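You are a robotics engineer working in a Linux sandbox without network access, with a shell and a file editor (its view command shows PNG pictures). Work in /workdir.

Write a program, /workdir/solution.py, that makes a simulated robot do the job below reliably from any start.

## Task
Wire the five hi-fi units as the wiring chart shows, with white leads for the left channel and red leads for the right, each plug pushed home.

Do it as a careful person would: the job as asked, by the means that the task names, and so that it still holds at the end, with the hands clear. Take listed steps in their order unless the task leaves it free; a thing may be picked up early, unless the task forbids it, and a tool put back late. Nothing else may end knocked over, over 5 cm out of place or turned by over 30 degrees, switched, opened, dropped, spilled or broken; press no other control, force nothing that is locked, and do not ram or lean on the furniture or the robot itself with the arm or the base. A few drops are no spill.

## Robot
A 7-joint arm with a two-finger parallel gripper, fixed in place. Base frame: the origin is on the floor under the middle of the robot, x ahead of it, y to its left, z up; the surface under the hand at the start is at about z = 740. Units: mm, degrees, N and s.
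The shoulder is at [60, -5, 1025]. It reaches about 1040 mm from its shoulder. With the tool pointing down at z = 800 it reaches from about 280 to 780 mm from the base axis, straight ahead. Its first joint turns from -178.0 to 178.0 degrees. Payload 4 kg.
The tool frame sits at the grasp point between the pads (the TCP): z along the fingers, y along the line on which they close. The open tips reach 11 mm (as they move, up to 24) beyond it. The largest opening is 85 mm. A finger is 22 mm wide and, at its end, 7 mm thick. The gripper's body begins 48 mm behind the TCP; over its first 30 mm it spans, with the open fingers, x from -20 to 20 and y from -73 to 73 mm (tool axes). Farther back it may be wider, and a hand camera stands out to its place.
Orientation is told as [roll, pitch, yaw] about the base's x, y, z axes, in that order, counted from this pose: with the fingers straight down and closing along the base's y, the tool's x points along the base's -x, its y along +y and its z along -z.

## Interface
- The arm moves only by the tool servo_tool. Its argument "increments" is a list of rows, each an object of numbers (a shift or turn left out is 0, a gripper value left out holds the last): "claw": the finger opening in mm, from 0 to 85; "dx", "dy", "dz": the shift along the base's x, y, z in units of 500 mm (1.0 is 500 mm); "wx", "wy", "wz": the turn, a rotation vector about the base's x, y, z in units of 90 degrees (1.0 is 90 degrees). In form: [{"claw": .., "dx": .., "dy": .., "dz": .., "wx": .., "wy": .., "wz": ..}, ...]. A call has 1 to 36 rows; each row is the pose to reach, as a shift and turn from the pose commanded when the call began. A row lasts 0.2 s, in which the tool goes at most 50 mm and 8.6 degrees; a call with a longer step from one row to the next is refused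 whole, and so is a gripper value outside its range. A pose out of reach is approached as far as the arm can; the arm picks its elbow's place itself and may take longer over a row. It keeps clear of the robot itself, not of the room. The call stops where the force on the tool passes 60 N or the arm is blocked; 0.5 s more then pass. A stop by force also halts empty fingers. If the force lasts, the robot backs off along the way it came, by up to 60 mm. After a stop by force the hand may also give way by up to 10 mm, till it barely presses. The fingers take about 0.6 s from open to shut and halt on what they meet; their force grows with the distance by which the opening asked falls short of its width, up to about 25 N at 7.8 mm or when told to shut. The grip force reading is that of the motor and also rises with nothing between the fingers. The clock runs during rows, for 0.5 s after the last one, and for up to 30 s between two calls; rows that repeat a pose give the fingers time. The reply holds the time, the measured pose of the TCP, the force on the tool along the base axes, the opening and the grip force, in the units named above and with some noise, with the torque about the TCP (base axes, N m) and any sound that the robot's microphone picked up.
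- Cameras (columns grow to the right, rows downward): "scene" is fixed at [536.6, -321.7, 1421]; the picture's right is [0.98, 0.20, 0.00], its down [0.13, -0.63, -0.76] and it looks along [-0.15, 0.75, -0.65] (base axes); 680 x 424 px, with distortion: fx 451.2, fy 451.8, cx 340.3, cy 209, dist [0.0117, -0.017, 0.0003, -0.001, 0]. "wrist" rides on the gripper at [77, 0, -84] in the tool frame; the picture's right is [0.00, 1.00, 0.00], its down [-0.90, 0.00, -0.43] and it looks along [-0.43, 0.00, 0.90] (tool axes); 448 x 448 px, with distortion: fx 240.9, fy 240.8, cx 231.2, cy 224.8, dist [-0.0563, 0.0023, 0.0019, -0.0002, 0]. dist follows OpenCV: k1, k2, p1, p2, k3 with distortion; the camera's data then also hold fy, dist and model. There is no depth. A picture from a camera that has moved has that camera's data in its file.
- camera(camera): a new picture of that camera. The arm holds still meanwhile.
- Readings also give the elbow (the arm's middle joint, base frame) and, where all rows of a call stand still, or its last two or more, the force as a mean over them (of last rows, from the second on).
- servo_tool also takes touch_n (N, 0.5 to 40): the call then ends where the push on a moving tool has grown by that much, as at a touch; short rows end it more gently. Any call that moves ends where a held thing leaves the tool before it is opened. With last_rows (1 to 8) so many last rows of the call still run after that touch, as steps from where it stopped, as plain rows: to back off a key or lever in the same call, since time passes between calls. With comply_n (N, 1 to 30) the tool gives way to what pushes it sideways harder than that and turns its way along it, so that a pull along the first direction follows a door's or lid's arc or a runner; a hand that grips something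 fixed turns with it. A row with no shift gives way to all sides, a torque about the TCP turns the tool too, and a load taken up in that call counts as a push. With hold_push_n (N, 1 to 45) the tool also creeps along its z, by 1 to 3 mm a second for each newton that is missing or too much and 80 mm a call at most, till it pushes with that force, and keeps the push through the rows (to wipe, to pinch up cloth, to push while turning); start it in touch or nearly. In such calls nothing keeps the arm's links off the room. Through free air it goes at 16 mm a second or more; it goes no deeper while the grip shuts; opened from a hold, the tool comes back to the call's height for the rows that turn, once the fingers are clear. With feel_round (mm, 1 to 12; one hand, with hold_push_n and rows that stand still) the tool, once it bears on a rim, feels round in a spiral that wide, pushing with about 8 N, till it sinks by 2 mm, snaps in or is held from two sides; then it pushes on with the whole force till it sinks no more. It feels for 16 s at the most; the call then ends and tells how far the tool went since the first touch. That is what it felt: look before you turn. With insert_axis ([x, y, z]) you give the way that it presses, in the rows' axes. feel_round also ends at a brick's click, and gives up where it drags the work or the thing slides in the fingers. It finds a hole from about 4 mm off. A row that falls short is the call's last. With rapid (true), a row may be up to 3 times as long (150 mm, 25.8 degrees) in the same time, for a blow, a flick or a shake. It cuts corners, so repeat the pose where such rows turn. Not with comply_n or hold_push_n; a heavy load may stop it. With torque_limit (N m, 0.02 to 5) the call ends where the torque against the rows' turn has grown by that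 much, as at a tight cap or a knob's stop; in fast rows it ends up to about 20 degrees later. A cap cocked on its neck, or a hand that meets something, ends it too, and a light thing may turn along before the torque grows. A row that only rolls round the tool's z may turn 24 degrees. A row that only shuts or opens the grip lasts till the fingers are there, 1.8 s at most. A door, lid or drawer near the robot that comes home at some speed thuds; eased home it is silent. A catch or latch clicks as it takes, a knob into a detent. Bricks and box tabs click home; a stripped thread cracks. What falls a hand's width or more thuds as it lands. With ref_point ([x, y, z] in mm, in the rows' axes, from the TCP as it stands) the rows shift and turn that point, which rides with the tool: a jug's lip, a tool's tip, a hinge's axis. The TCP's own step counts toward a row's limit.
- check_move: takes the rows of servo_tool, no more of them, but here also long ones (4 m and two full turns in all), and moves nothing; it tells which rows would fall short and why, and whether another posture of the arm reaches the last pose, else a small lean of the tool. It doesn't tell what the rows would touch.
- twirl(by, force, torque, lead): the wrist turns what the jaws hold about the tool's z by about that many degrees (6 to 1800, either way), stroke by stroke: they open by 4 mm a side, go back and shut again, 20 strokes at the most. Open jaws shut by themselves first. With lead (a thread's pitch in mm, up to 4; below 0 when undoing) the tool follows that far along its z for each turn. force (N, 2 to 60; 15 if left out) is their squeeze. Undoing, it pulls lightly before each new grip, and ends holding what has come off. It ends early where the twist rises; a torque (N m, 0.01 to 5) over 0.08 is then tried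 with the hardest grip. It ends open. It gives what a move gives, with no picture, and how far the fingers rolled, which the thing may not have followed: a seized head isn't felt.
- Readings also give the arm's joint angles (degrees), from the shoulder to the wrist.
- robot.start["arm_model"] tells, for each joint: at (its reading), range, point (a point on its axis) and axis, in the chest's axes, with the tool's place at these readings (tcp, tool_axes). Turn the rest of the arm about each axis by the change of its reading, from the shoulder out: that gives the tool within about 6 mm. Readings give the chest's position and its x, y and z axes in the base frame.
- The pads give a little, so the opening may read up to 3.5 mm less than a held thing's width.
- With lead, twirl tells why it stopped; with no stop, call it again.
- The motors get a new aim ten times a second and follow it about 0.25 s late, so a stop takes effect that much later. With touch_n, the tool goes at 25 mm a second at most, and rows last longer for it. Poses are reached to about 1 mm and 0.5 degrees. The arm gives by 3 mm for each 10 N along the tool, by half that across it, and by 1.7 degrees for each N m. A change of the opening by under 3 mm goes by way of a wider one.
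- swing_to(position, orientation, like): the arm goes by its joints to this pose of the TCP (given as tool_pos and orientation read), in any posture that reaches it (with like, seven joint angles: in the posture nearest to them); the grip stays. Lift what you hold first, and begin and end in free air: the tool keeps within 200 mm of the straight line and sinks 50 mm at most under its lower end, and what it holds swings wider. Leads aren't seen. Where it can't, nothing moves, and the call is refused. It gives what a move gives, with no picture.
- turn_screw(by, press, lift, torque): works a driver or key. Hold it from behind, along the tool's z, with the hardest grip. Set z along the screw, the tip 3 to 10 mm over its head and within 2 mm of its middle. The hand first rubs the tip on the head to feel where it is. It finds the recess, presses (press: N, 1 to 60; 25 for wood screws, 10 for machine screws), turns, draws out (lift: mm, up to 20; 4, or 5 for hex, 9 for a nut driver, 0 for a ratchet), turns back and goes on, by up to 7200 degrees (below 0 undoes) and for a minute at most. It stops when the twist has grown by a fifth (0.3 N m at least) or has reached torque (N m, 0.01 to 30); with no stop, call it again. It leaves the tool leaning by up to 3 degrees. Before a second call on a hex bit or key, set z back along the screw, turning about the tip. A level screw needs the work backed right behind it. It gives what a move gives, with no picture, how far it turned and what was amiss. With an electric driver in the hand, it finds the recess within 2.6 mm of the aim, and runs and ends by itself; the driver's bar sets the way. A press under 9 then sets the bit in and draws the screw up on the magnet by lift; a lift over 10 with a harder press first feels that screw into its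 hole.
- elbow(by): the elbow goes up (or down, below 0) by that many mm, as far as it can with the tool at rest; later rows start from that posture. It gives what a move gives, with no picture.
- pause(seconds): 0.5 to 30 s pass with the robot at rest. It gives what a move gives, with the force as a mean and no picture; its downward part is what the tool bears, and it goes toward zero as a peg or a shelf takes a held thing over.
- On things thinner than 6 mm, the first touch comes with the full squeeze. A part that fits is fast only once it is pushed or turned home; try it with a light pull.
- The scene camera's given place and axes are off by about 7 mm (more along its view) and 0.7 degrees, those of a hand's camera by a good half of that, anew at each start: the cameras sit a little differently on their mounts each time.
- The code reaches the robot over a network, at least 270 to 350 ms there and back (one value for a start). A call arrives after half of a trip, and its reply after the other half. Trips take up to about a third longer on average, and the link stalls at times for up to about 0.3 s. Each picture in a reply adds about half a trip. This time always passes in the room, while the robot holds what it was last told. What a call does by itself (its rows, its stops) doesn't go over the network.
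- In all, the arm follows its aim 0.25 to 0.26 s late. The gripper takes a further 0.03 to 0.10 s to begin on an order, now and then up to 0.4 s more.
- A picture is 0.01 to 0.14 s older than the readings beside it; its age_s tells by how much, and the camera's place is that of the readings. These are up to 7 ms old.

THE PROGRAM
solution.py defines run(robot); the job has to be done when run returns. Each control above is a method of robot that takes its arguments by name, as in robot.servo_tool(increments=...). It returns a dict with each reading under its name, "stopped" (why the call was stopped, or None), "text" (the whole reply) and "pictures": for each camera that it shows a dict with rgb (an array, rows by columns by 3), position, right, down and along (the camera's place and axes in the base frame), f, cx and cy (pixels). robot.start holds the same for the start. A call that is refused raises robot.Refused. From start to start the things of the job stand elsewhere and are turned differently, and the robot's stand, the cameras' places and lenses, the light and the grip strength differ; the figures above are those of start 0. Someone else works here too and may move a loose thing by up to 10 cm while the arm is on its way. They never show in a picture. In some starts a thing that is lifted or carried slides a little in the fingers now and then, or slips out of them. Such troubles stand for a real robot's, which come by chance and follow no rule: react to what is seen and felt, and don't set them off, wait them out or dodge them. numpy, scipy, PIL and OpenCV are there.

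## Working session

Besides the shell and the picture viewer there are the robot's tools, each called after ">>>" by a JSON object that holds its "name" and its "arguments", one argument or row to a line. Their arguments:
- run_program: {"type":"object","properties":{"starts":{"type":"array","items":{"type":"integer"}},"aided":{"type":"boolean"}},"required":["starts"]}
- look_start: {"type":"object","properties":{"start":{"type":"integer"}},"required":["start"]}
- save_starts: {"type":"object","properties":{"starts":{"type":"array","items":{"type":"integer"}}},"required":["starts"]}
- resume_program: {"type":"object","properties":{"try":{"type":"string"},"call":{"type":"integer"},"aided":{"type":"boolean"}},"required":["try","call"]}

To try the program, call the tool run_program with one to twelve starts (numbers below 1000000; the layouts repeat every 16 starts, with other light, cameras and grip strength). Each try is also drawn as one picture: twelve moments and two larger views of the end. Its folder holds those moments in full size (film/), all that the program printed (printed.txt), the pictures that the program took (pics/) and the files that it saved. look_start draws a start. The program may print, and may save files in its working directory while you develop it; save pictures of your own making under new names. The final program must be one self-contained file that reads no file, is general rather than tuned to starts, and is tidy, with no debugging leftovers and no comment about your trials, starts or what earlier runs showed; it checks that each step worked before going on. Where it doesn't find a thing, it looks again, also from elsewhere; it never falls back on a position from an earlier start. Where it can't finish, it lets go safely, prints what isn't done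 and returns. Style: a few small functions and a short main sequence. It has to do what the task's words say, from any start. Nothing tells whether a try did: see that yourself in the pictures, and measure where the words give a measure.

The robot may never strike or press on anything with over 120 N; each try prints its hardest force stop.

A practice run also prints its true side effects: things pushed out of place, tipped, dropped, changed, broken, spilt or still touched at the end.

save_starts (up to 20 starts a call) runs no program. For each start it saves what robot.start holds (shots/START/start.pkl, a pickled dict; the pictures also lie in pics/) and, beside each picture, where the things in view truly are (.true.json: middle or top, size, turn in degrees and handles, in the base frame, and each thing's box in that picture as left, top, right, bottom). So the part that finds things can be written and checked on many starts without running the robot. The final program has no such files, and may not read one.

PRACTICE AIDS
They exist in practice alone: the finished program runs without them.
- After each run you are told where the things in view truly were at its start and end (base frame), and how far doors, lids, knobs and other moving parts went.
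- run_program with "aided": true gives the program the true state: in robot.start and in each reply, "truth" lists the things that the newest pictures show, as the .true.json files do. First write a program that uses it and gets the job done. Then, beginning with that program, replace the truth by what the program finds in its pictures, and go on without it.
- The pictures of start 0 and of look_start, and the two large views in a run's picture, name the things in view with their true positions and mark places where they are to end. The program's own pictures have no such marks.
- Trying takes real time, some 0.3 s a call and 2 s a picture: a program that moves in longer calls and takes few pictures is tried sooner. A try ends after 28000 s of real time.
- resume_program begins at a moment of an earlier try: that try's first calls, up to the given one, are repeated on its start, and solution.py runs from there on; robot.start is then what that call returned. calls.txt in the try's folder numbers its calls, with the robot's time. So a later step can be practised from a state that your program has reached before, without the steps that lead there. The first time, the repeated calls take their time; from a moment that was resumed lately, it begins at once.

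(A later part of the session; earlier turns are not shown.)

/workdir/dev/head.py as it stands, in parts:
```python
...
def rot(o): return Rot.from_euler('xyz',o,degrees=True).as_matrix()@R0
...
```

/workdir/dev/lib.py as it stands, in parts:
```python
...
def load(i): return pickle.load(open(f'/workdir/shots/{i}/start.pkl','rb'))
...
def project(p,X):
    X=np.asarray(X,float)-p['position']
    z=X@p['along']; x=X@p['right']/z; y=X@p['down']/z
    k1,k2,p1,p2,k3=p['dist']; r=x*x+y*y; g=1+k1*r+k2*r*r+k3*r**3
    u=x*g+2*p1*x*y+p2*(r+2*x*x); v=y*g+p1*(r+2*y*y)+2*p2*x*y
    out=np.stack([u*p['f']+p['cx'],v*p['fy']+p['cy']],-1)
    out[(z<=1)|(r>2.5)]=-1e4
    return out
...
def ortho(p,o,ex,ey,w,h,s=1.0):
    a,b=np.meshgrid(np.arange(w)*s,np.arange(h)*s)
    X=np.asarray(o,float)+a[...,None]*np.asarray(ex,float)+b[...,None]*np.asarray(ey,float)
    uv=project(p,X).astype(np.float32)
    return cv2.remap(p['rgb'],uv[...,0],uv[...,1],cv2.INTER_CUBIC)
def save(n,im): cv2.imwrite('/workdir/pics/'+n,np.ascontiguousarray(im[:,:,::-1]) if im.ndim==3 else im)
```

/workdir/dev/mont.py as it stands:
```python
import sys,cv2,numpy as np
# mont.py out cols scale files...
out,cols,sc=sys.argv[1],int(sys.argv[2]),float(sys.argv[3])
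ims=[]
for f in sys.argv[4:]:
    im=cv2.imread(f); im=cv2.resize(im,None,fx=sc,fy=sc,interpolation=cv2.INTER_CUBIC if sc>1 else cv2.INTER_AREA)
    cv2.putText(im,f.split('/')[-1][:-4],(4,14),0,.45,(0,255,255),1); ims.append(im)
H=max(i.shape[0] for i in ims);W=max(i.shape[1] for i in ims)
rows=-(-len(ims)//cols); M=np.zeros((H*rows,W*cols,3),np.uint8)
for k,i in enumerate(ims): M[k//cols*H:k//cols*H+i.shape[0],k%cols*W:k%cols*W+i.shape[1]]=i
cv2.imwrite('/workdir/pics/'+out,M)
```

```bash
cd /workdir; ls runs/003_start5; grep POSE runs/003_start5/printed.txt; cat > dev/cal1.py <<'E'
import sys; sys.path.insert(0,'/workdir/dev')
from lib import *
from head import rot,Rot
from scipy.optimize import least_squares
from scipy import ndimage as ndi
D=pickle.load(open('/workdir/runs/003_start5/calib.pkl','rb'))
for r,p,r2 in D[::3]:
    R=rot(r2['orientation']); print((R.T@(p['position']-r2['tool_pos'])).round(2),(R.T@p['along']).round(4),(R.T@p['right']).round(4))
def rings(p,x0):
    y0=p['position'][1]; s=.5
    o=np.array([x0,y0+250,800.]); ex=np.array([0,-1,0.]); ey=np.array([0,0,-1.])
    im=ortho(p,o,ex,ey,1000,120,s).astype(np.float32)
    r=np.hypot(*np.mgrid[-30:31,-30:31])*s
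    T=np.where(r<4,0,np.where(r<11.7,1,.25)).astype(np.float32)
    ncc=cv2.matchTemplate(im[...,0],T,cv2.TM_CCOEFF_NORMED)
    pk=np.argwhere((ncc==ndi.maximum_filter(ncc,21))&(ncc>.7))
    out=[]
    for a,b in pk:
        c=np.array([b+30.,a+30.])
        th=np.arange(48)*np.pi/24; d=np.c_[np.cos(th),np.sin(th)]; rr=np.arange(8.5,15,.125)/s
        for it in range(2):
            P=c+d[:,None]*rr[None,:,None]
            pr=ndi.map_coordinates(ndi.gaussian_filter(im[...,0],.7),[P[...,1],P[...,0]],order=3)
            g=np.maximum(-np.gradient(pr,axis=1),0); g=np.maximum(g-.5*g.max(1,keepdims=True),0)+1e-9
            e=(g*rr).sum(1)/g.sum(1)
            A=np.c_[np.ones(48),d,np.cos(2*th),np.sin(2*th)]
            k=np.linalg.lstsq(A,e,rcond=None)[0]; res=np.std(A@k-e)*s; c=c+k[1:3]
        if res<.3:
            X=o+c[0]*s*ex+c[1]*s*ey
            out.append((X,project(p,X[None])[0],ncc[a,b],k[0]*s,res))
    return out
obs=[];pts=[]
for i,(r,p,r2) in enumerate(D):
    o=rings(p,603)
    for X,uv,n,rad,res in o:
        j=[k for k,q in enumerate(pts) if abs(q[1]-X[1])<14]
        if not j: pts.append(X); j=[len(pts)-1]
        obs.append((i,j[0],uv))
    print(i,len(o),np.round([x[3] for x in o],1))
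pts=np.array(pts)
def corr(p,m):
    A=np.c_[p['right'],p['down'],p['along']]
    B=A@Rot.from_rotvec(m[3:],degrees=True).as_matrix()
    return dict(p,position=p['position']+A@m[:3],right=B[:,0],down=B[:,1],along=B[:,2])
def f(x):
    P=x[6:].reshape(-1,3); C=[corr(d[1],x[:6]) for d in D]
    return np.concatenate([project(C[i],P[j][None])[0]-uv for i,j,uv in obs])
s=least_squares(f,np.r_[np.zeros(6),pts.ravel()],loss='soft_l1',f_scale=.3)
print(s.x[:6],np.std(s.fun),len(obs))
print('sd',np.sqrt(np.diag(np.linalg.inv(s.jac.T@s.jac)))[:9]*np.std(s.fun))
P=s.x[6:].reshape(-1,3); P=P[np.argsort(-P[:,1])]; print(np.c_[P,np.r_[0,np.diff(P[:,1])]].round(2))
R=s.fun.reshape(-1,2)
for i in range(len(D)): print(i,R[[k for k,o in enumerate(obs) if o[0]==i]].mean(0).round(2),R[[k for k,o in enumerate(obs) if o[0]==i]].std(0).round(2))
E
python3 dev/cal1.py
```

```text
calib.pkl
calls.txt
film
film.png
pics
printed.txt
solution.py
POSE [ 555.3 -430.   855.6] [554.9, -429.5, 855.8] [554.9, -429.4, 855.4] [554.9, -429.4, 855.4] [-0.2, -35.0, 0.1] [-0.2, -35.0, 0.1]
POSE [ 591.5 -433.9  875.2] [592.1, -434.0, 874.8] [592.0, -434.0, 874.9] [592.0, -434.0, 874.9] [0.1, -10.1, 25.0] [0.1, -10.1, 25.0]
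POSE [ 591.5 -426.1  875.2] [591.8, -425.8, 876.0] [591.7, -425.9, 875.7] [591.7, -425.9, 875.8] [0.2, -10.1, -24.9] [0.2, -10.1, -24.9]
POSE [ 559.5 -411.1  855.6] [560.0, -410.2, 854.7] [560.2, -410.1, 854.3] [560.3, -410.1, 854.4] [0.2, -34.8, -25.2] [0.2, -34.8, -25.2]
POSE [ 559.5 -448.9  855.6] [560.2, -449.3, 855.4] [560.2, -449.3, 855.6] [560.2, -449.3, 855.4] [-0.3, -34.9, 25.2] [-0.2, -34.9, 25.2]
POSE [ 612.5 -430.   865.7] [613.6, -430.7, 866.1] [613.5, -430.6, 865.9] [613.5, -430.6, 865.8] [0.1, 0.1, 0.0] [0.1, 0.1, 0.0]
POSE [ 555.3 -200.   855.6] [552.4, -196.4, 857.0] [552.6, -196.6, 856.8] [552.6, -196.6, 856.9] [-0.2, -35.0, 0.0] [-0.2, -35.0, 0.0]
POSE [ 591.5 -203.9  875.2] [590.5, -204.0, 874.4] [590.4, -204.0, 874.6] [590.4, -204.0, 874.5] [-0.1, -10.1, 25.0] [-0.1, -10.1, 25.0]
POSE [ 591.5 -196.1  875.2] [591.2, -196.1, 875.6] [591.1, -196.2, 875.5] [591.1, -196.2, 875.5] [0.1, -10.0, -24.8] [0.1, -10.0, -24.8]
POSE [ 559.5 -181.1  855.6] [559.5, -179.8, 855.0] [559.3, -179.9, 854.6] [559.3, -179.9, 854.6] [0.1, -34.8, -25.1] [0.1, -34.8, -25.1]
POSE [ 559.5 -218.9  855.6] [558.4, -218.8, 855.7] [558.6, -218.6, 855.8] [558.6, -218.6, 855.7] [-0.2, -35.1, 25.2] [-0.2, -35.1, 25.2]
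POSE [ 612.5 -200.   865.7] [612.2, -199.0, 865.4] [612.2, -199.2, 865.7] [612.1, -199.2, 865.6] [0.3, -0.1, 0.1] [0.3, -0.1, 0.1]
POSE [555.3  20.  855.6] [556.0, 19.9, 855.1] [556.2, 19.8, 855.1] [556.2, 19.8, 855.1] [0.0, -35.2, -0.1] [0.0, -35.2, -0.1]
POSE [591.5  16.1 875.2] [591.3, 15.9, 875.6] [591.3, 16.5, 875.9] [591.3, 16.5, 875.9] [0.0, -10.0, 24.9] [0.0, -10.0, 24.9]
POSE [591.5  23.9 875.2] [591.0, 23.9, 875.2] [591.1, 24.0, 875.3] [591.1, 24.1, 875.3] [0.1, -9.9, -24.8] [0.1, -9.9, -24.8]
POSE [559.5  38.9 855.6] [559.2, 38.5, 854.9] [559.5, 38.7, 855.0] [559.5, 38.7, 855.0] [0.0, -34.8, -25.1] [0.0, -34.8, -25.1]
POSE [559.5   1.1 855.6] [559.1, 0.8, 855.8] [559.0, 0.8, 855.7] [559.0, 0.8, 855.7] [-0.3, -35.1, 24.9] [-0.3, -35.1, 24.9]
POSE [612.5  20.  865.7] [611.8, 19.5, 865.3] [611.8, 19.6, 865.6] [611.8, 19.6, 865.5] [0.0, 0.1, 0.3] [0.0, 0.1, 0.3]
[ 76.44   0.3  -85.75] [-4.292e-01 -7.000e-04  9.032e-01] [0.0011 1.     0.0013]
[ 76.47  -0.12 -85.79] [-4.302e-01 -6.000e-04  9.028e-01] [0.0015 1.     0.0014]
[ 76.44   0.   -85.75] [-4.299e-01 -4.000e-04  9.029e-01] [0.0013 1.     0.0012]
[ 7.671e+01 -2.000e-02 -8.607e+01] [-0.4309 -0.0015  0.9024] [5.0e-04 1.0e+00 1.9e-03]
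[ 76.3    0.4  -86.13] [-4.295e-01 -7.000e-04  9.031e-01] [0.0013 1.     0.0014]
[ 76.48  -0.28 -85.55] [-4.298e-01 -1.000e-04  9.029e-01] [1.3e-03 1.0e+00 8.0e-04]
0 6 [11.9 11.9 11.9 11.9 11.9 11.9]
1 0 []
2 0 []
3 6 [12.1 12.1 12.  12.1 12.1 12.1]
4 6 [12.  12.  11.9 12.  11.9 12. ]
5 0 []
6 8 [11.9 11.9 11.9 11.9 11.9 11.9 11.9 11.9]
7 0 []
8 0 []
9 8 [12.1 12.1 12.1 12.1 12.1 12.1 12.1 12.1]
10 7 [11.9 11.9 12.  12.1 12.  12.  11.9]
11 0 []
12 6 [11.9 11.9 12.  12.  12.  11.9]
13 0 []
14 0 []
15 5 [12.2 12.1 12.2 12.2 12.1]
16 5 [12.  12.1 12.  12.  12. ]
17 0 []
[-9.94689201e-01  3.07525474e+01 -4.04694990e+01 -2.02592246e-02
  3.28306478e-01  3.69520133e-01] 0.16741234712033354 57
sd [ 0.38855648 14.21695227  8.12302973  0.05611764  0.09934102  0.02495369
  0.31361987  0.18141706 16.43655923]
[[ 587.39   98.35  810.1     0.  ]
 [ 587.3    63.6   810.22  -34.75]
 [ 587.3    -7.47  810.24  -71.07]
 [ 587.32  -42.06  810.23  -34.59]
 [ 588.16  -78.7   809.68  -36.64]
 [ 588.11 -113.57  809.72  -34.87]
 [ 588.21 -148.53  809.72  -34.96]
 [ 587.66 -183.37  810.12  -34.84]
 [ 587.54 -218.03  810.24  -34.66]
 [ 587.42 -252.58  810.33  -34.56]
 [ 587.68 -287.5   810.16  -34.92]
 [ 586.76 -322.87  810.83  -35.36]
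 [ 587.37 -357.81  810.4   -34.95]
 [ 587.42 -393.58  810.44  -35.76]
 [ 587.25 -428.23  810.62  -34.66]
 [ 587.29 -462.8   810.63  -34.57]
 [ 587.24 -497.29  810.7   -34.48]]
0 [-0.17  0.07] [0.06 0.02]
1 [nan nan] [nan nan]
2 [nan nan] [nan nan]
3 [0.05 0.12] [0.21 0.04]
4 [ 0.19 -0.2 ] [0.1  0.05]
5 [nan nan] [nan nan]
6 [0.2  0.06] [0.16 0.03]
7 [nan nan] [nan nan]
8 [nan nan] [nan nan]
9 [-0.07 -0.11] [0.07 0.03]
10 [-0.1   0.06] [0.23 0.02]
11 [nan nan] [nan nan]
12 [-0.04 -0.09] [0.08 0.04]
13 [nan nan] [nan nan]
14 [nan nan] [nan nan]
15 [ 0.05 -0.03] [0.11 0.03]
16 [-0.15  0.13] [0.3  0.06]
17 [nan nan] [nan nan]/workdir/dev/cal1.py:53: RuntimeWarning: Mean of empty slice.
  for i in range(len(D)): print(i,R[[k for k,o in enumerate(obs) if o[0]==i]].mean(0).round(2),R[[k for k,o in enumerate(obs) if o[0]==i]].std(0).round(2))
numpy/_core/_methods.py:136: RuntimeWarning: invalid value encountered in divide
  ret = um.true_divide(
numpy/_core/_methods.py:222: RuntimeWarning: Degrees of freedom <= 0 for slice
  ret = _var(a, axis=axis, dtype=dtype, out=out, ddof=ddof,
numpy/_core/_methods.py:180: RuntimeWarning: invalid value encountered in divide
  arrmean = um.true_divide(arrmean, div, out=arrmean,
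numpy/_core/_methods.py:211: RuntimeWarning: invalid value encountered in divide
  ret = um.true_divide(
```

```bash
cd /workdir; python3 -c "
import sys; sys.path.insert(0,'dev')
from lib import *
D=pickle.load(open('/workdir/runs/003_start5/calib.pkl','rb'))
out=[]
for i in (0,1,2,5,6,7,11,17):
    p=D[i][1]
    out.append(ortho(p,[603,p['position'][1]+200,830],[0,-1,0],[0,0,-1],800,220,.5))
save('o.png',np.hstack([np.vstack(out[:4]),np.vstack(out[4:])]))
"
```

```text
(no output)
```

View /workdir/pics/o.png

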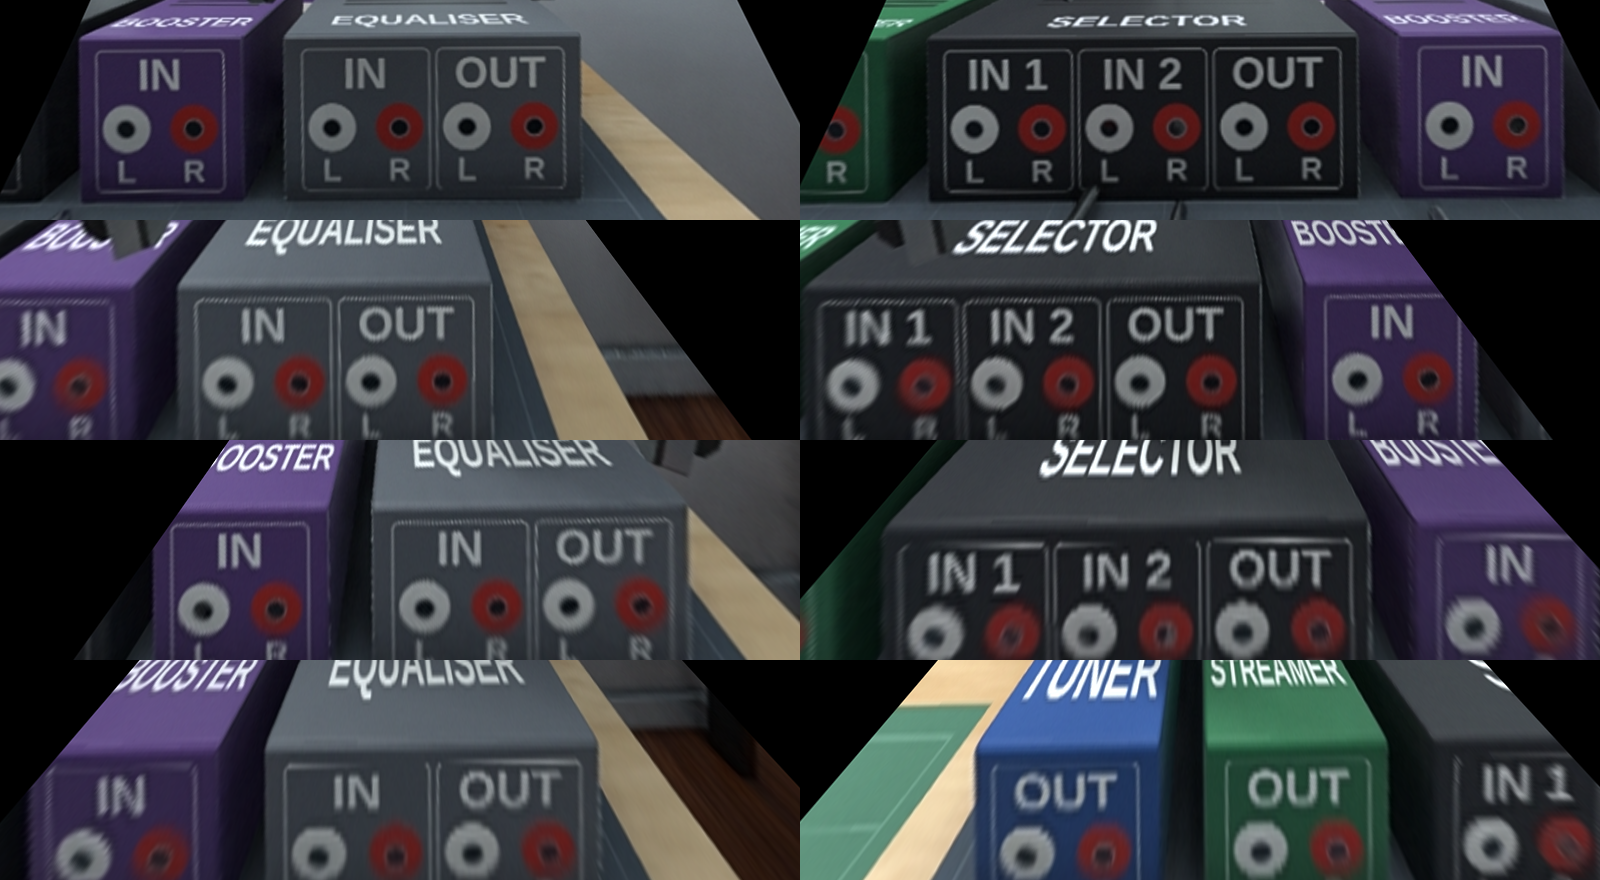

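```bash
cd /workdir; sed -i 's/rings(p,603)/rings(p,584)/; s/y0+250,800\./y0+250,810./; s/1000,120,s/1000,140,s/; s/np.arange(8.5,15,.125)/np.arange(7.5,14,.125)/; s/r<11.7/r<11/' dev/cal1.py; python3 dev/cal1.py
```

```text
[ 76.44   0.3  -85.75] [-4.292e-01 -7.000e-04  9.032e-01] [0.0011 1.     0.0013]
[ 76.47  -0.12 -85.79] [-4.302e-01 -6.000e-04  9.028e-01] [0.0015 1.     0.0014]
[ 76.44   0.   -85.75] [-4.299e-01 -4.000e-04  9.029e-01] [0.0013 1.     0.0012]
[ 7.671e+01 -2.000e-02 -8.607e+01] [-0.4309 -0.0015  0.9024] [5.0e-04 1.0e+00 1.9e-03]
[ 76.3    0.4  -86.13] [-4.295e-01 -7.000e-04  9.031e-01] [0.0013 1.     0.0014]
[ 76.48  -0.28 -85.55] [-4.298e-01 -1.000e-04  9.029e-01] [1.3e-03 1.0e+00 8.0e-04]
0 3 [10.5 10.6 10.5]
1 3 [10.  10.  10.1]
2 3 [10.2 10.2 10.3]
3 2 [10.5 10.5]
4 4 [10.4 10.5 10.4 10.4]
5 1 [9.7]
6 8 [10.5 10.6 10.5 10.5 10.5 10.5 10.5 10.6]
7 6 [10.1 10.1 10.2 10.2 10.1 10.2]
8 6 [10.2 10.2 10.3 10.2 10.3 10.3]
9 7 [10.5 10.5 10.6 10.5 10.5 10.5 10.6]
10 6 [10.4 10.4 10.4 10.5 10.6 10.4]
11 3 [9.9 9.8 9.9]
12 5 [10.5 10.5 10.6 10.6 10.5]
13 4 [10.  10.1 10.1 10.1]
14 7 [10.2 10.2 10.4 10.2 10.2 10.4 10.2]
15 6 [10.5 10.6 10.6 10.6 10.5 10.6]
16 4 [10.4 10.5 10.5 10.5]
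17 2 [9.9 9.7]
[-0.75568937 -1.81672357  5.43928197 -0.04062635  0.40911357  0.38679692] 0.18123855112659373 80
sd [0.15899344 0.20928036 0.0973505  0.04718455 0.04109088 0.01435178
 0.13873121 0.09999522 0.18772748]
[[ 589.34   88.12  775.      0.  ]
 [ 589.16   57.84  775.14  -30.28]
 [ 589.06   -3.46  775.44  -61.31]
 [ 588.98  -33.35  775.5   -29.89]
 [ 589.29  -94.78  775.12  -61.43]
 [ 589.36 -124.88  775.13  -30.1 ]
 [ 589.29 -155.03  775.12  -30.16]
 [ 589.19 -185.23  775.29  -30.2 ]
 [ 589.19 -215.14  775.3   -29.91]
 [ 589.41 -245.21  775.15  -30.07]
 [ 589.22 -306.29  775.28  -61.08]
 [ 589.5  -336.49  775.16  -30.2 ]
 [ 589.34 -398.07  775.28  -61.57]
 [ 589.4  -458.07  775.28  -60.01]]
0 [-0.1   0.03] [0.1  0.02]
1 [ 0.13 -0.04] [0.03 0.06]
2 [-0.05  0.17] [0.03 0.06]
3 [0.05 0.08] [0.01 0.03]
4 [ 0.19 -0.21] [0.12 0.05]
5 [-0.   -0.16] [0. 0.]
6 [0.01 0.04] [0.06 0.05]
7 [-0.34  0.05] [0.12 0.08]
8 [0.33 0.04] [0.1  0.08]
9 [-0.16 -0.07] [0.15 0.04]
10 [-0.07  0.14] [0.05 0.06]
11 [ 0.44 -0.16] [0.01 0.03]
12 [-0.19 -0.28] [0.13 0.08]
13 [0.27 0.03] [0.12 0.04]
14 [ 0.03 -0.04] [0.1 0.1]
15 [-0.01  0.1 ] [0.06 0.1 ]
16 [-0.14  0.15] [0.06 0.1 ]
17 [ 0.14 -0.11] [0.05 0.07]
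```

```bash
cd /workdir; cat > dev/head.py <<'E'
import numpy as np, cv2, time, pickle
from scipy.spatial.transform import Rotation as Rot
R0=np.diag([-1.,1,-1])
def rot(o): return Rot.from_euler('xyz',o,degrees=True).as_matrix()@R0
def short(r):
    t=r['text'].split('\n')
    return ' | '.join(x for x in t if not x.startswith(('chest','elbow','joints allow','joint angles')))
class Arm:
    def __init__(s,robot):
        s.r=robot; s.last=robot.start; s.sync()
    def sync(s):
        s.p=np.array(s.last['tool_pos'],float); s.R=rot(s.last['orientation'])
    def go(s,p,R=None,claw=None,step=40,hold=1,**kw):
        p=np.array(p,float); R=s.R if R is None else R
        d=p-s.p; w=Rot.from_matrix(R@s.R.T).as_rotvec(degrees=True)
        n=int(max(1,np.ceil(np.linalg.norm(d)/step),np.ceil(np.linalg.norm(w)/8)))
        rows=[]
        for f in list(np.arange(1,n+1)/n)+[1]*hold:
            r=dict(zip(('dx','dy','dz','wx','wy','wz'),map(float,np.r_[d*f/500,w*f/90])))
            if claw is not None: r['claw']=float(claw)
            rows.append(r)
        s.last=s.r.servo_tool(increments=rows,**kw)
        s.p,s.R=p,R
        print('go',p.round(1),'->',short(s.last))
        if s.last['stopped']: s.sync()
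        return s.last
    def pic(s,c='wrist'):
        return s.r.camera(camera=c)['pictures'][c]
E
cat dev/head.py > solution.py; cat >> solution.py <<'E'
def run(robot):
    a=Arm(robot)
    R=rot([0,-10,0]); zt=R[:,2]
    g=np.array([441,-218,747.])
    a.go(g-18*zt+[0,0,60],R,claw=26,hold=3); a.pic()
    a.go(g-18*zt+[0,0,8],R,hold=2); a.pic()
    a.go(g-18*zt+[0,0,-6],R,step=1,touch_n=3)
    print('touch z',a.p)
    a.go(a.p+[0,0,1.0],hold=2)
    a.go(a.p,claw=0,hold=4); a.pic()
    off=np.array(a.last['tool_pos'])-g; print('off',off)
    a.go(a.p+[0,0,40],hold=2); a.pic()
    S=np.array([589.2,-215.1,775.2])
    a.go(S-[47+8,0,0]+off,hold=3); a.pic(); a.pic('scene')
    e=a.p-a.last['tool_pos']; a.go(a.p+e,hold=2)
    for k in range(21):
        r=a.go(a.p+[2,0,0],hold=2)
        if k in(4,10): a.pic()
        if abs(r['contact_force'][0])>25: break
    a.pic(); a.pic('scene')
    a.go(a.p+[-1,0,0],hold=2)
    a.go(a.p,claw=24,hold=3); a.pic()
    a.go(a.p+[-10,0,50],hold=2); a.pic()
    a.go([540,-215,850],rot([0,-10,0]),claw=85,hold=2); a.pic()
    a.go([450,-215,950],rot([0,0,0]),claw=85,hold=2); a.pic(); a.pic('scene')
E
```

```text
(no output)
```

>>> {"name": "run_program", "arguments": {
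  "starts": [5]
}}

```text
start 5: the program ran to its end; ended at 64 s after 49 calls; force stops 0; side effects: none; picture: runs/004_start5/film.png
truly, at the start (base frame, mm): white jack lead middle [354.0, -57.0, 743.0]; white jack plug middle [478.0, -58.0, 747.0], turned 81.0 degrees; white jack plug middle [472.0, -97.0, 747.0], turned 81.0 degrees; red jack lead middle [432.0, -134.0, 743.0]; red jack plug middle [556.0, -140.0, 747.0], turned 77.0 degrees; red jack plug middle [548.0, -180.0, 747.0], turned 78.0 degrees; white jack lead middle [431.0, 154.0, 743.0]; white jack plug middle [551.0, 122.0, 747.0], turned 66.0 degrees; white jack plug middle [535.0, 85.0, 747.0], turned 66.0 degrees; red jack lead middle [343.0, 33.0, 743.0]; red jack plug middle [468.0, 28.0, 747.0], turned 78.0 degrees; red jack plug middle [459.0, -12.0, 747.0], turned 78.0 degrees; white jack lead middle [330.0, -237.0, 743.0]; white jack plug middle [453.0, -218.0, 747.0], turned 90.0 degrees; white jack plug middle [453.0, -258.0, 747.0], turned 90.0 degrees; red jack lead middle [422.0, -276.0, 746.0]
truly, at the end (base frame, mm): white jack lead middle [354.0, -57.0, 743.0]; white jack plug middle [478.0, -58.0, 747.0], turned 81.0 degrees; white jack plug middle [472.0, -97.0, 747.0], turned 81.0 degrees; red jack lead middle [432.0, -134.0, 743.0]; red jack plug middle [556.0, -140.0, 747.0], turned 77.0 degrees; red jack plug middle [548.0, -180.0, 747.0], turned 78.0 degrees; white jack lead middle [431.0, 154.0, 743.0]; white jack plug middle [551.0, 122.0, 747.0], turned 66.0 degrees; white jack plug middle [535.0, 85.0, 747.0], turned 66.0 degrees; red jack lead middle [343.0, 33.0, 743.0]; red jack plug middle [468.0, 28.0, 747.0], turned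 78.0 degrees; red jack plug middle [459.0, -12.0, 747.0], turned 78.0 degrees; white jack lead middle [424.0, -191.0, 753.0]; white jack plug middle [583.0, -215.0, 774.0], turned 90.0 degrees; white jack plug middle [453.0, -258.0, 747.0], turned 90.0 degrees; red jack lead middle [422.0, -276.0, 747.0]
13.7  796.1] -> time_s: 45.1 | tool_pos: [559.1, -214.5, 793.6] | orientation: [0.1, -9.1, -0.3] | contact_force: [-9.6, -1.2, -3.6] | mean force: [-9.54, -1.28, -3.5] | torque: [0.01, 0.32, -0.06] | finger_gap: 14.2 | gripper_force: 27.3
go [ 567.  -213.7  796.1] -> time_s: 46.5 | tool_pos: [559.9, -214.6, 793.8] | orientation: [0.2, -9.0, -0.3] | contact_force: [-11.9, -0.8, -3.0] | mean force: [-11.76, -0.89, -2.67] | torque: [-0.04, 0.27, -0.04] | finger_gap: 14.2 | gripper_force: 27.3
go [ 569.  -213.7  796.1] -> time_s: 48.0 | tool_pos: [563.4, -214.6, 793.7] | orientation: [0.1, -9.0, -0.3] | contact_force: [-10.6, -1.8, -3.9] | mean force: [-10.74, -1.38, -3.96] | torque: [-0.04, 0.34, -0.06] | finger_gap: 14.2 | gripper_force: 26.8
go [ 571.  -213.7  796.1] -> time_s: 49.5 | tool_pos: [565.5, -214.6, 793.8] | orientation: [0.2, -9.1, -0.3] | contact_force: [-9.3, -0.2, -3.8] | mean force: [-10.07, -0.93, -3.95] | torque: [-0.01, 0.33, -0.01] | finger_gap: 14.2 | gripper_force: 26.9
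go [ 573.  -213.7  796.1] -> time_s: 50.9 | tool_pos: [568.0, -214.6, 793.7] | orientation: [0.2, -9.1, -0.3] | contact_force: [-9.8, 0.5, -3.5] | mean force: [-9.98, -0.54, -3.94] | torque: [-0.01, 0.32, -0.01] | finger_gap: 14.2 | gripper_force: 27.4
go [ 572.  -213.7  796.1] -> time_s: 53.4 | tool_pos: [568.1, -214.6, 793.7] | orientation: [0.1, -9.2, -0.2] | contact_force: [-7.0, -0.3, -4.6] | mean force: [-7.21, -0.97, -4.77] | torque: [-0.03, 0.28, -0.01] | finger_gap: 14.2 | gripper_force: 27.1
go [ 572.  -213.7  796.1] -> time_s: 56.1 | tool_pos: [568.1, -214.6, 793.7] | orientation: [0.1, -9.1, -0.3] | contact_force: [0.6, 0.0, 0.2] | mean force: [-0.21, -0.03, -0.54] | torque: [0.0, -0.01, 0.01] | finger_gap: 23.3 | gripper_force: 0.1
go [ 562.  -213.7  846.1] -> time_s: 58.3 | tool_pos: [559.2, -213.4, 846.2] | orientation: [0.0, -10.1, 0.2] | contact_force: [0.9, -0.3, -1.1] | mean force: [-0.13, 0.07, 0.44] | torque: [-0.02, 0.02, 0.0] | finger_gap: 23.3 | gripper_force: 0.0
go [ 540. -215.  850.] -> time_s: 60.2 | tool_pos: [537.2, -215.4, 849.8] | orientation: [0.0, -10.2, 0.2] | contact_force: [-0.9, -0.1, -0.2] | mean force: [-0.43, -0.2, 0.1] | torque: [0.03, -0.04, 0.0] | finger_gap: 84.9 | gripper_force: 0.2
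go [ 450. -215.  950.] -> time_s: 62.8 | tool_pos: [447.4, -215.7, 949.6] | orientation: [-0.2, -0.1, 0.2] | contact_force: [-0.3, -0.4, -0.3] | mean force: [-0.75, 0.24, 0.73] | torque: [0.0, -0.02, 0.02] | finger_gap: 84.9 | gripper_force: 0.1
```

```bash
cd /workdir; sed 's/contact_force[^|]*| //; s/time_s: //; s/orientation/o/; s/mean force/F/' runs/004_start5/printed.txt | cut -c1-250;  python3 dev/mont.py m.png 4 1 $(ls runs/004_start5/pics/*wrist.png | tail -12)
```

```text
go [ 437.9 -218.   824.7] -> 3.3 | tool_pos: [438.0, -216.4, 823.1] | o: [0.1, -9.9, -0.1] | F: [0.26, 0.16, -0.43] | torque: [0.0, 0.01, 0.0] | finger_gap: 26.2 | gripper_force: 0.0
go [ 437.9 -218.   772.7] -> 5.5 | tool_pos: [439.5, -217.1, 772.7] | o: [0.1, -9.9, -0.1] | F: [0.75, -0.28, -0.16] | torque: [-0.01, 0.02, -0.01] | finger_gap: 26.2 | gripper_force: 0.0
go [ 437.9 -218.   758.7] -> 8.9 | tool_pos: [437.8, -217.4, 765.4] | o: [0.1, -9.9, -0.1] | torque: [-0.02, 0.02, 0.0] | finger_gap: 26.2 | gripper_force: 0.1 | stopped in row 10: the force on the tool changed by as much as was asked; the commanded 
touch z [ 437.8 -217.4  765.4]
go [ 437.8 -217.4  766.4] -> 10.4 | tool_pos: [437.5, -217.4, 766.4] | o: [0.1, -9.9, -0.1] | F: [0.18, -0.21, 0.3] | torque: [0.01, -0.05, 0.0] | finger_gap: 26.2 | gripper_force: 0.1
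go [ 437.8 -217.4  766.4] -> 12.4 | tool_pos: [437.5, -217.3, 766.3] | o: [0.1, -9.9, -0.1] | F: [-0.04, -0.06, -0.19] | torque: [0.0, -0.01, 0.02] | finger_gap: 14.2 | gripper_force: 26.2
off [-3.5  0.7 19.3]
go [ 437.8 -217.4  806.4] -> 14.4 | tool_pos: [436.3, -217.6, 807.8] | o: [0.1, -9.9, -0.1] | F: [-0.67, 0.2, 0.63] | torque: [-0.01, -0.02, -0.03] | finger_gap: 14.2 | gripper_force: 27.1
go [ 530.7 -214.4  794.5] -> 16.9 | tool_pos: [530.4, -215.1, 792.9] | o: [-0.2, -10.2, -0.1] | F: [0.62, 0.0, -0.36] | torque: [0.0, -0.02, 0.01] | finger_gap: 14.2 | gripper_force: 26.9
go [ 531.  -213.7  796.1] -> 19.4 | tool_pos: [530.8, -214.0, 795.2] | o: [-0.2, -10.2, -0.1] | F: [-0.16, 0.09, -0.28] | torque: [0.04, -0.01, 0.02] | finger_gap: 14.2 | gripper_force: 26.9
go [ 533.  -213.7  796.1] -> 20.9 | tool_pos: [533.0, -214.4, 795.1] | o: [-0.2, -10.2, -0.1] | F: [0.32, 0.06, -0.35] | torque: [0.01, 0.05, -0.01] | finger_gap: 14.2 | gripper_force: 26.2
go [ 535.  -213.7  796.1] -> 22.3 | tool_pos: [535.1, -213.5, 796.0] | o: [-0.2, -10.2, -0.1] | F: [-0.31, 0.28, 0.1] | torque: [-0.02, 0.03, -0.02] | finger_gap: 14.2 | gripper_force: 26.4
go [ 537.  -213.7  796.1] -> 23.8 | tool_pos: [536.9, -214.5, 796.1] | o: [-0.2, -10.1, -0.1] | F: [-0.21, 0.11, -0.17] | torque: [0.0, -0.01, 0.01] | finger_gap: 14.2 | gripper_force: 26.8
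go [ 539.  -213.7  796.1] -> 25.2 | tool_pos: [539.3, -214.6, 796.2] | o: [-0.2, -10.1, -0.1] | F: [-0.01, -0.16, -0.56] | torque: [0.01, 0.0, 0.0] | finger_gap: 14.2 | gripper_force: 26.4
go [ 541.  -213.7  796.1] -> 26.7 | tool_pos: [540.3, -213.7, 795.7] | o: [-0.2, -10.0, -0.1] | F: [-1.44, -0.27, -0.49] | torque: [0.01, 0.06, -0.05] | finger_gap: 14.2 | gripper_force: 27.2
go [ 543.  -213.7  796.1] -> 28.6 | tool_pos: [541.2, -214.2, 794.6] | o: [-0.1, -9.9, -0.1] | F: [-3.12, -0.13, -1.83] | torque: [-0.01, 0.06, -0.05] | finger_gap: 14.2 | gripper_force: 26.7
go [ 545.  -213.7  796.1] -> 30.1 | tool_pos: [542.3, -214.3, 794.1] | o: [-0.1, -9.6, -0.2] | F: [-4.32, -0.31, -2.56] | torque: [-0.01, 0.2, -0.02] | finger_gap: 14.2 | gripper_force: 27.2
go [ 547.  -213.7  796.1] -> 31.6 | tool_pos: [545.0, -214.6, 793.3] | o: [-0.2, -9.7, -0.2] | F: [-2.44, -0.94, -4.0] | torque: [-0.05, 0.19, -0.06] | finger_gap: 14.2 | gripper_force: 26.7
go [ 549.  -213.7  796.1] -> 33.0 | tool_pos: [547.3, -214.6, 793.2] | o: [-0.2, -9.6, -0.2] | F: [-2.37, -0.95, -4.53] | torque: [-0.01, 0.22, -0.02] | finger_gap: 14.2 | gripper_force: 26.8
go [ 551.  -213.7  796.1] -> 34.5 | tool_pos: [549.6, -214.9, 793.5] | o: [0.1, -9.5, 0.0] | F: [-2.99, 0.15, -5.04] | torque: [0.02, 0.29, 0.0] | finger_gap: 14.2 | gripper_force: 27.0
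go [ 553.  -213.7  796.1] -> 35.9 | tool_pos: [551.1, -214.8, 793.4] | o: [0.1, -9.4, -0.2] | F: [-3.54, -0.05, -4.39] | torque: [-0.05, 0.27, -0.06] | finger_gap: 14.2 | gripper_force: 27.1
go [ 555.  -213.7  796.1] -> 37.9 | tool_pos: [553.4, -214.3, 793.5] | o: [0.0, -9.5, -0.3] | F: [-3.37, -1.84, -4.77] | torque: [-0.05, 0.25, -0.08] | finger_gap: 14.2 | gripper_force: 26.9
go [ 557.  -213.7  796.1] -> 39.3 | tool_pos: [555.9, -214.5, 793.4] | o: [0.0, -9.5, -0.3] | F: [-3.21, -1.63, -4.99] | torque: [-0.03, 0.28, -0.09] | finger_gap: 14.2 | gripper_force: 27.3
go [ 559.  -213.7  796.1] -> 40.8 | tool_pos: [557.3, -214.6, 793.5] | o: [0.1, -9.3, -0.2] | F: [-3.85, -0.7, -5.5] | torque: [0.03, 0.31, -0.08] | finger_gap: 14.2 | gripper_force: 26.8
go [ 561.  -213.7  796.1] -> 42.2 | tool_pos: [558.0, -214.8, 793.6] | o: [0.1, -9.2, -0.1] | F: [-4.98, -0.21, -4.96] | torque: [0.0, 0.37, -0.03] | finger_gap: 14.2 | gripper_force: 26.8
go [ 563.  -213.7  796.1] -> 43.6 | tool_pos: [558.5, -214.7, 793.6] | o: [0.1, -9.2, -0.2] | F: [-7.0, -1.18, -4.27] | torque: [-0.02, 0.31, -0.04] | finger_gap: 14.2 | gripper_force: 26.8
go [ 565.  -213.7  796.1] -> 45.1 | tool_pos: [559.1, -214.5, 793.6] | o: [0.1, -9.1, -0.3] | F: [-9.54, -1.28, -3.5] | torque: [0.01, 0.32, -0.06] | finger_gap: 14.2 | gripper_force: 27.3
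go [ 567.  -213.7  796.1] -> 46.5 | tool_pos: [559.9, -214.6, 793.8] | o: [0.2, -9.0, -0.3] | F: [-11.76, -0.89, -2.67] | torque: [-0.04, 0.27, -0.04] | finger_gap: 14.2 | gripper_force: 27.3
go [ 569.  -213.7  796.1] -> 48.0 | tool_pos: [563.4, -214.6, 793.7] | o: [0.1, -9.0, -0.3] | F: [-10.74, -1.38, -3.96] | torque: [-0.04, 0.34, -0.06] | finger_gap: 14.2 | gripper_force: 26.8
go [ 571.  -213.7  796.1] -> 49.5 | tool_pos: [565.5, -214.6, 793.8] | o: [0.2, -9.1, -0.3] | F: [-10.07, -0.93, -3.95] | torque: [-0.01, 0.33, -0.01] | finger_gap: 14.2 | gripper_force: 26.9
go [ 573.  -213.7  796.1] -> 50.9 | tool_pos: [568.0, -214.6, 793.7] | o: [0.2, -9.1, -0.3] | F: [-9.98, -0.54, -3.94] | torque: [-0.01, 0.32, -0.01] | finger_gap: 14.2 | gripper_force: 27.4
go [ 572.  -213.7  796.1] -> 53.4 | tool_pos: [568.1, -214.6, 793.7] | o: [0.1, -9.2, -0.2] | F: [-7.21, -0.97, -4.77] | torque: [-0.03, 0.28, -0.01] | finger_gap: 14.2 | gripper_force: 27.1
go [ 572.  -213.7  796.1] -> 56.1 | tool_pos: [568.1, -214.6, 793.7] | o: [0.1, -9.1, -0.3] | F: [-0.21, -0.03, -0.54] | torque: [0.0, -0.01, 0.01] | finger_gap: 23.3 | gripper_force: 0.1
go [ 562.  -213.7  846.1] -> 58.3 | tool_pos: [559.2, -213.4, 846.2] | o: [0.0, -10.1, 0.2] | F: [-0.13, 0.07, 0.44] | torque: [-0.02, 0.02, 0.0] | finger_gap: 23.3 | gripper_force: 0.0
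go [ 540. -215.  850.] -> 60.2 | tool_pos: [537.2, -215.4, 849.8] | o: [0.0, -10.2, 0.2] | F: [-0.43, -0.2, 0.1] | torque: [0.03, -0.04, 0.0] | finger_gap: 84.9 | gripper_force: 0.2
go [ 450. -215.  950.] -> 62.8 | tool_pos: [447.4, -215.7, 949.6] | o: [-0.2, -0.1, 0.2] | F: [-0.75, 0.24, 0.73] | torque: [0.0, -0.02, 0.02] | finger_gap: 84.9 | gripper_force: 0.1
```

View /workdir/pics/m.png

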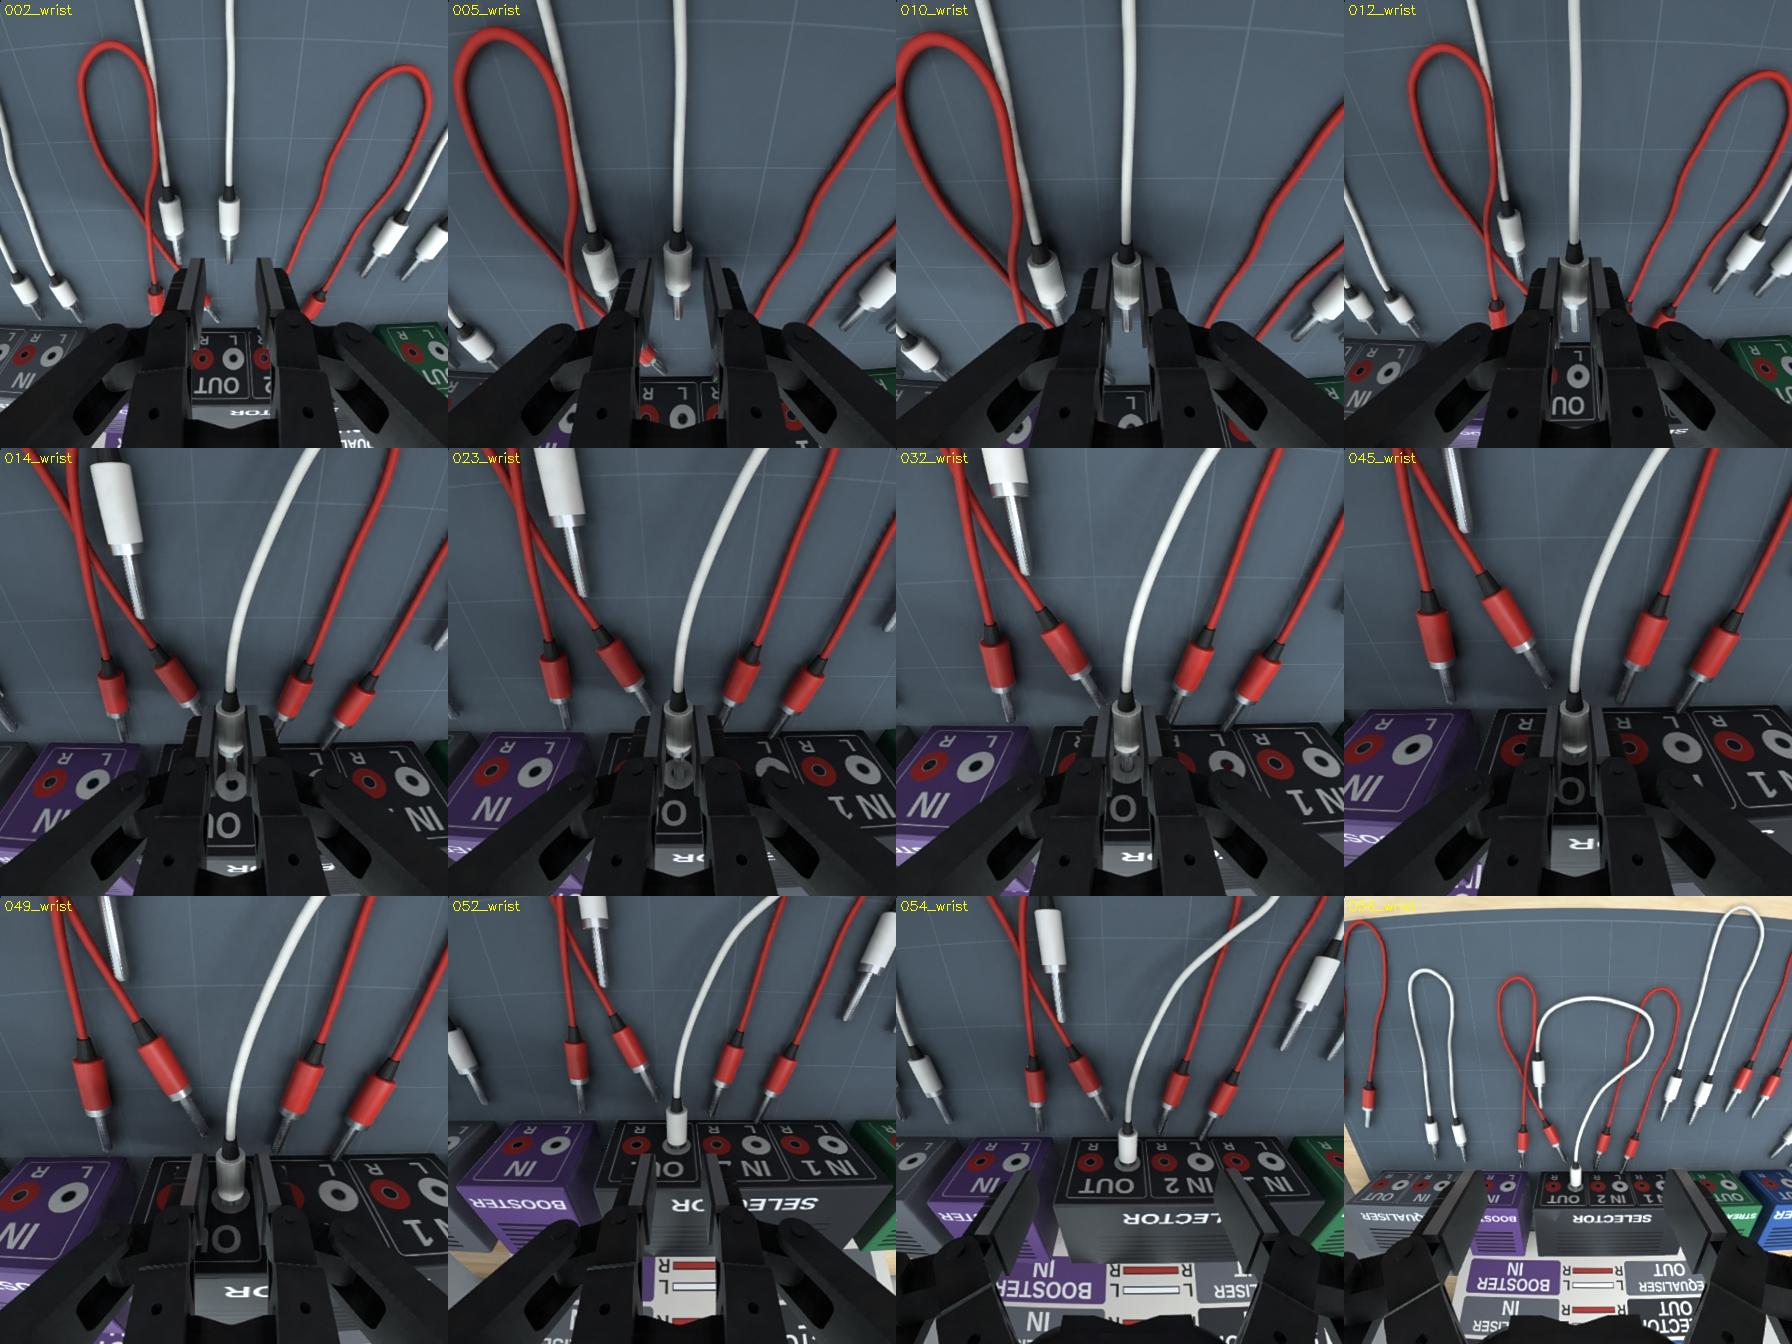

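```bash
cd /workdir; grep "stopped" runs/004_start5/printed.txt; sed -n 30,42p runs/004_start5/calls.txt; cat dev/head.py > solution.py; cat >> solution.py <<'E'
def run(robot):
    a=Arm(robot)
    print(robot.start.keys())
    for k in range(10):
        r=a.go(a.p+[1.5,0,-.2],hold=2); print([k for k in r if k not in robot.start])
        if abs(r['contact_force'][0])>30: break
    a.pic()
    for k in range(22):
        r=a.go(a.p+[-1.5,0,0],hold=2)
    a.pic()
    r=a.go(a.p+[40,0,0],step=2,touch_n=20); print(r['text']); print(r.keys())
    r=a.go(a.p,hold=3)
    r=a.go(a.p,hold=3,claw=22)
    a.pic()
E
```

```text
go [ 437.9 -218.   758.7] -> time_s: 8.9 | tool_pos: [437.8, -217.4, 765.4] | orientation: [0.1, -9.9, -0.1] | contact_force: [-0.4, 0.4, 0.9] | torque: [-0.02, 0.02, 0.0] | finger_gap: 26.2 | gripper_force: 0.1 | stopped in row 10: the force on the tool changed by as much as was asked; the commanded pose now lies on the row's line, as far along as the tool got
30 40.8 s servo_tool
31 42.2 s servo_tool
32 43.6 s servo_tool
33 45.1 s servo_tool
34 46.5 s servo_tool
35 48.0 s servo_tool
36 49.5 s servo_tool
37 50.9 s servo_tool
38 51.2 s camera
39 51.8 s camera
40 53.4 s servo_tool
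41 56.1 s servo_tool
42 56.4 s camera
```

>>> {"name": "resume_program", "arguments": {
  "try": "runs/004_start5",
  "call": 38
}}

```text
start 5: the program ran to its end; ended at 106 s after 38 calls; force stops 0; side effects: none; picture: runs/005_start5/film.png
truly, at the start (base frame, mm): white jack lead middle [354.0, -57.0, 743.0]; white jack plug middle [478.0, -58.0, 747.0], turned 81.0 degrees; white jack plug middle [472.0, -97.0, 747.0], turned 81.0 degrees; red jack lead middle [432.0, -134.0, 743.0]; red jack plug middle [556.0, -140.0, 747.0], turned 77.0 degrees; red jack plug middle [548.0, -180.0, 747.0], turned 78.0 degrees; white jack lead middle [431.0, 154.0, 743.0]; white jack plug middle [551.0, 122.0, 747.0], turned 66.0 degrees; white jack plug middle [535.0, 85.0, 747.0], turned 66.0 degrees; red jack lead middle [343.0, 33.0, 743.0]; red jack plug middle [468.0, 28.0, 747.0], turned 78.0 degrees; red jack plug middle [459.0, -12.0, 747.0], turned 78.0 degrees; white jack lead middle [330.0, -237.0, 743.0]; white jack plug middle [453.0, -218.0, 747.0], turned 90.0 degrees; white jack plug middle [453.0, -258.0, 747.0], turned 90.0 degrees; red jack lead middle [422.0, -276.0, 746.0]
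truly, at the end (base frame, mm): white jack lead middle [354.0, -57.0, 743.0]; white jack plug middle [478.0, -58.0, 747.0], turned 81.0 degrees; white jack plug middle [472.0, -97.0, 747.0], turned 81.0 degrees; red jack lead middle [432.0, -134.0, 743.0]; red jack plug middle [556.0, -140.0, 747.0], turned 77.0 degrees; red jack plug middle [548.0, -180.0, 747.0], turned 78.0 degrees; white jack lead middle [431.0, 154.0, 743.0]; white jack plug middle [551.0, 122.0, 747.0], turned 66.0 degrees; white jack plug middle [535.0, 85.0, 747.0], turned 66.0 degrees; red jack lead middle [343.0, 33.0, 743.0]; red jack plug middle [468.0, 28.0, 747.0], turned 78.0 degrees; red jack plug middle [459.0, -12.0, 747.0], turned 78.0 degrees; white jack lead middle [426.0, -195.0, 752.0]; white jack plug middle [585.0, -215.0, 774.0], turned 90.0 degrees; white jack plug middle [459.0, -258.0, 747.0], turned 95.0 degrees; red jack lead middle [422.0, -276.0, 747.0]
nger_gap: 14.2 | gripper_force: 27.3
go [ 553.  -214.6  791.9] -> time_s: 94.2 | tool_pos: [563.0, -214.5, 792.9] | orientation: [-0.3, -10.2, -0.1] | contact_force: [8.4, -2.3, -7.9] | mean force: [8.83, -2.05, -8.2] | torque: [-0.04, 0.19, -0.1] | finger_gap: 14.2 | gripper_force: 26.5
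go [ 551.5 -214.6  791.9] -> time_s: 95.7 | tool_pos: [561.5, -214.2, 793.2] | orientation: [-0.3, -10.2, -0.1] | contact_force: [8.9, -2.8, -7.9] | mean force: [8.93, -2.02, -7.94] | torque: [-0.03, 0.21, -0.1] | finger_gap: 14.2 | gripper_force: 26.7
go [ 550.  -214.6  791.9] -> time_s: 97.1 | tool_pos: [557.0, -214.2, 793.3] | orientation: [-0.2, -10.1, -0.1] | contact_force: [2.9, -1.3, -4.6] | mean force: [2.83, -1.22, -4.58] | torque: [0.02, 0.12, -0.08] | finger_gap: 14.2 | gripper_force: 26.8
go [ 590.  -214.6  791.9] -> time_s: 101.6 | tool_pos: [571.1, -214.7, 793.1] | orientation: [-0.2, -9.6, -0.2] | contact_force: [-0.6, 0.5, -1.8] | torque: [0.0, 0.08, 0.0] | finger_gap: 14.2 | gripper_force: 26.2 | stopped in row 16: the force on the tool changed by as much as was asked; the commanded pose now lies on the row's line, as far along as the tool got
time_s: 101.6
tool_pos: [571.1, -214.7, 793.1]
orientation: [-0.2, -9.6, -0.2]
contact_force: [-0.6, 0.5, -1.8]
torque: [0.0, 0.08, 0.0]
finger_gap: 14.2
gripper_force: 26.2
joint angles: [-16.5, 44.2, 13.9, 93.4, -23.2, 36.6, -136.5]
elbow: [341.2, -90.1, 1325.5]
joints allow a turn about the tool's z of: [70.0, -360.0]
chest position: [0.1, 0.1, 1025.0]
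chest axes: [[1.0, 0.0, 0.0], [0.0, 1.0, 0.0], [0.0, 0.0, 1.0]]
stopped in row 16: the force on the tool changed by as much as was asked; the commanded pose now lies on the row's line, as far along as the tool got
dict_keys(['stopped', 'text', 'time_s', 'tool_pos', 'orientation', 'contact_force', 'torque', 'finger_gap', 'gripper_force', 'joint angles', 'elbow', "joints allow a turn about the tool's z of", 'chest position', 'chest axes', 'stopped in row 16', 'pictures'])
go [ 571.1 -214.7  793.1] -> time_s: 103.2 | tool_pos: [571.0, -214.9, 793.0] | orientation: [0.0, -9.8, 0.1] | contact_force: [-1.9, -2.1, -2.2] | mean force: [-1.83, -0.81, -2.56] | torque: [-0.03, 0.12, -0.01] | finger_gap: 14.2 | gripper_force: 26.6
go [ 571.1 -214.7  793.1] -> time_s: 105.1 | tool_pos: [571.3, -213.9, 794.0] | orientation: [0.0, -9.8, 0.1] | contact_force: [-0.1, 0.1, 0.0] | mean force: [-0.09, -0.08, -0.32] | torque: [0.01, -0.01, -0.01] | finger_gap: 21.7 | gripper_force: 0.0
```

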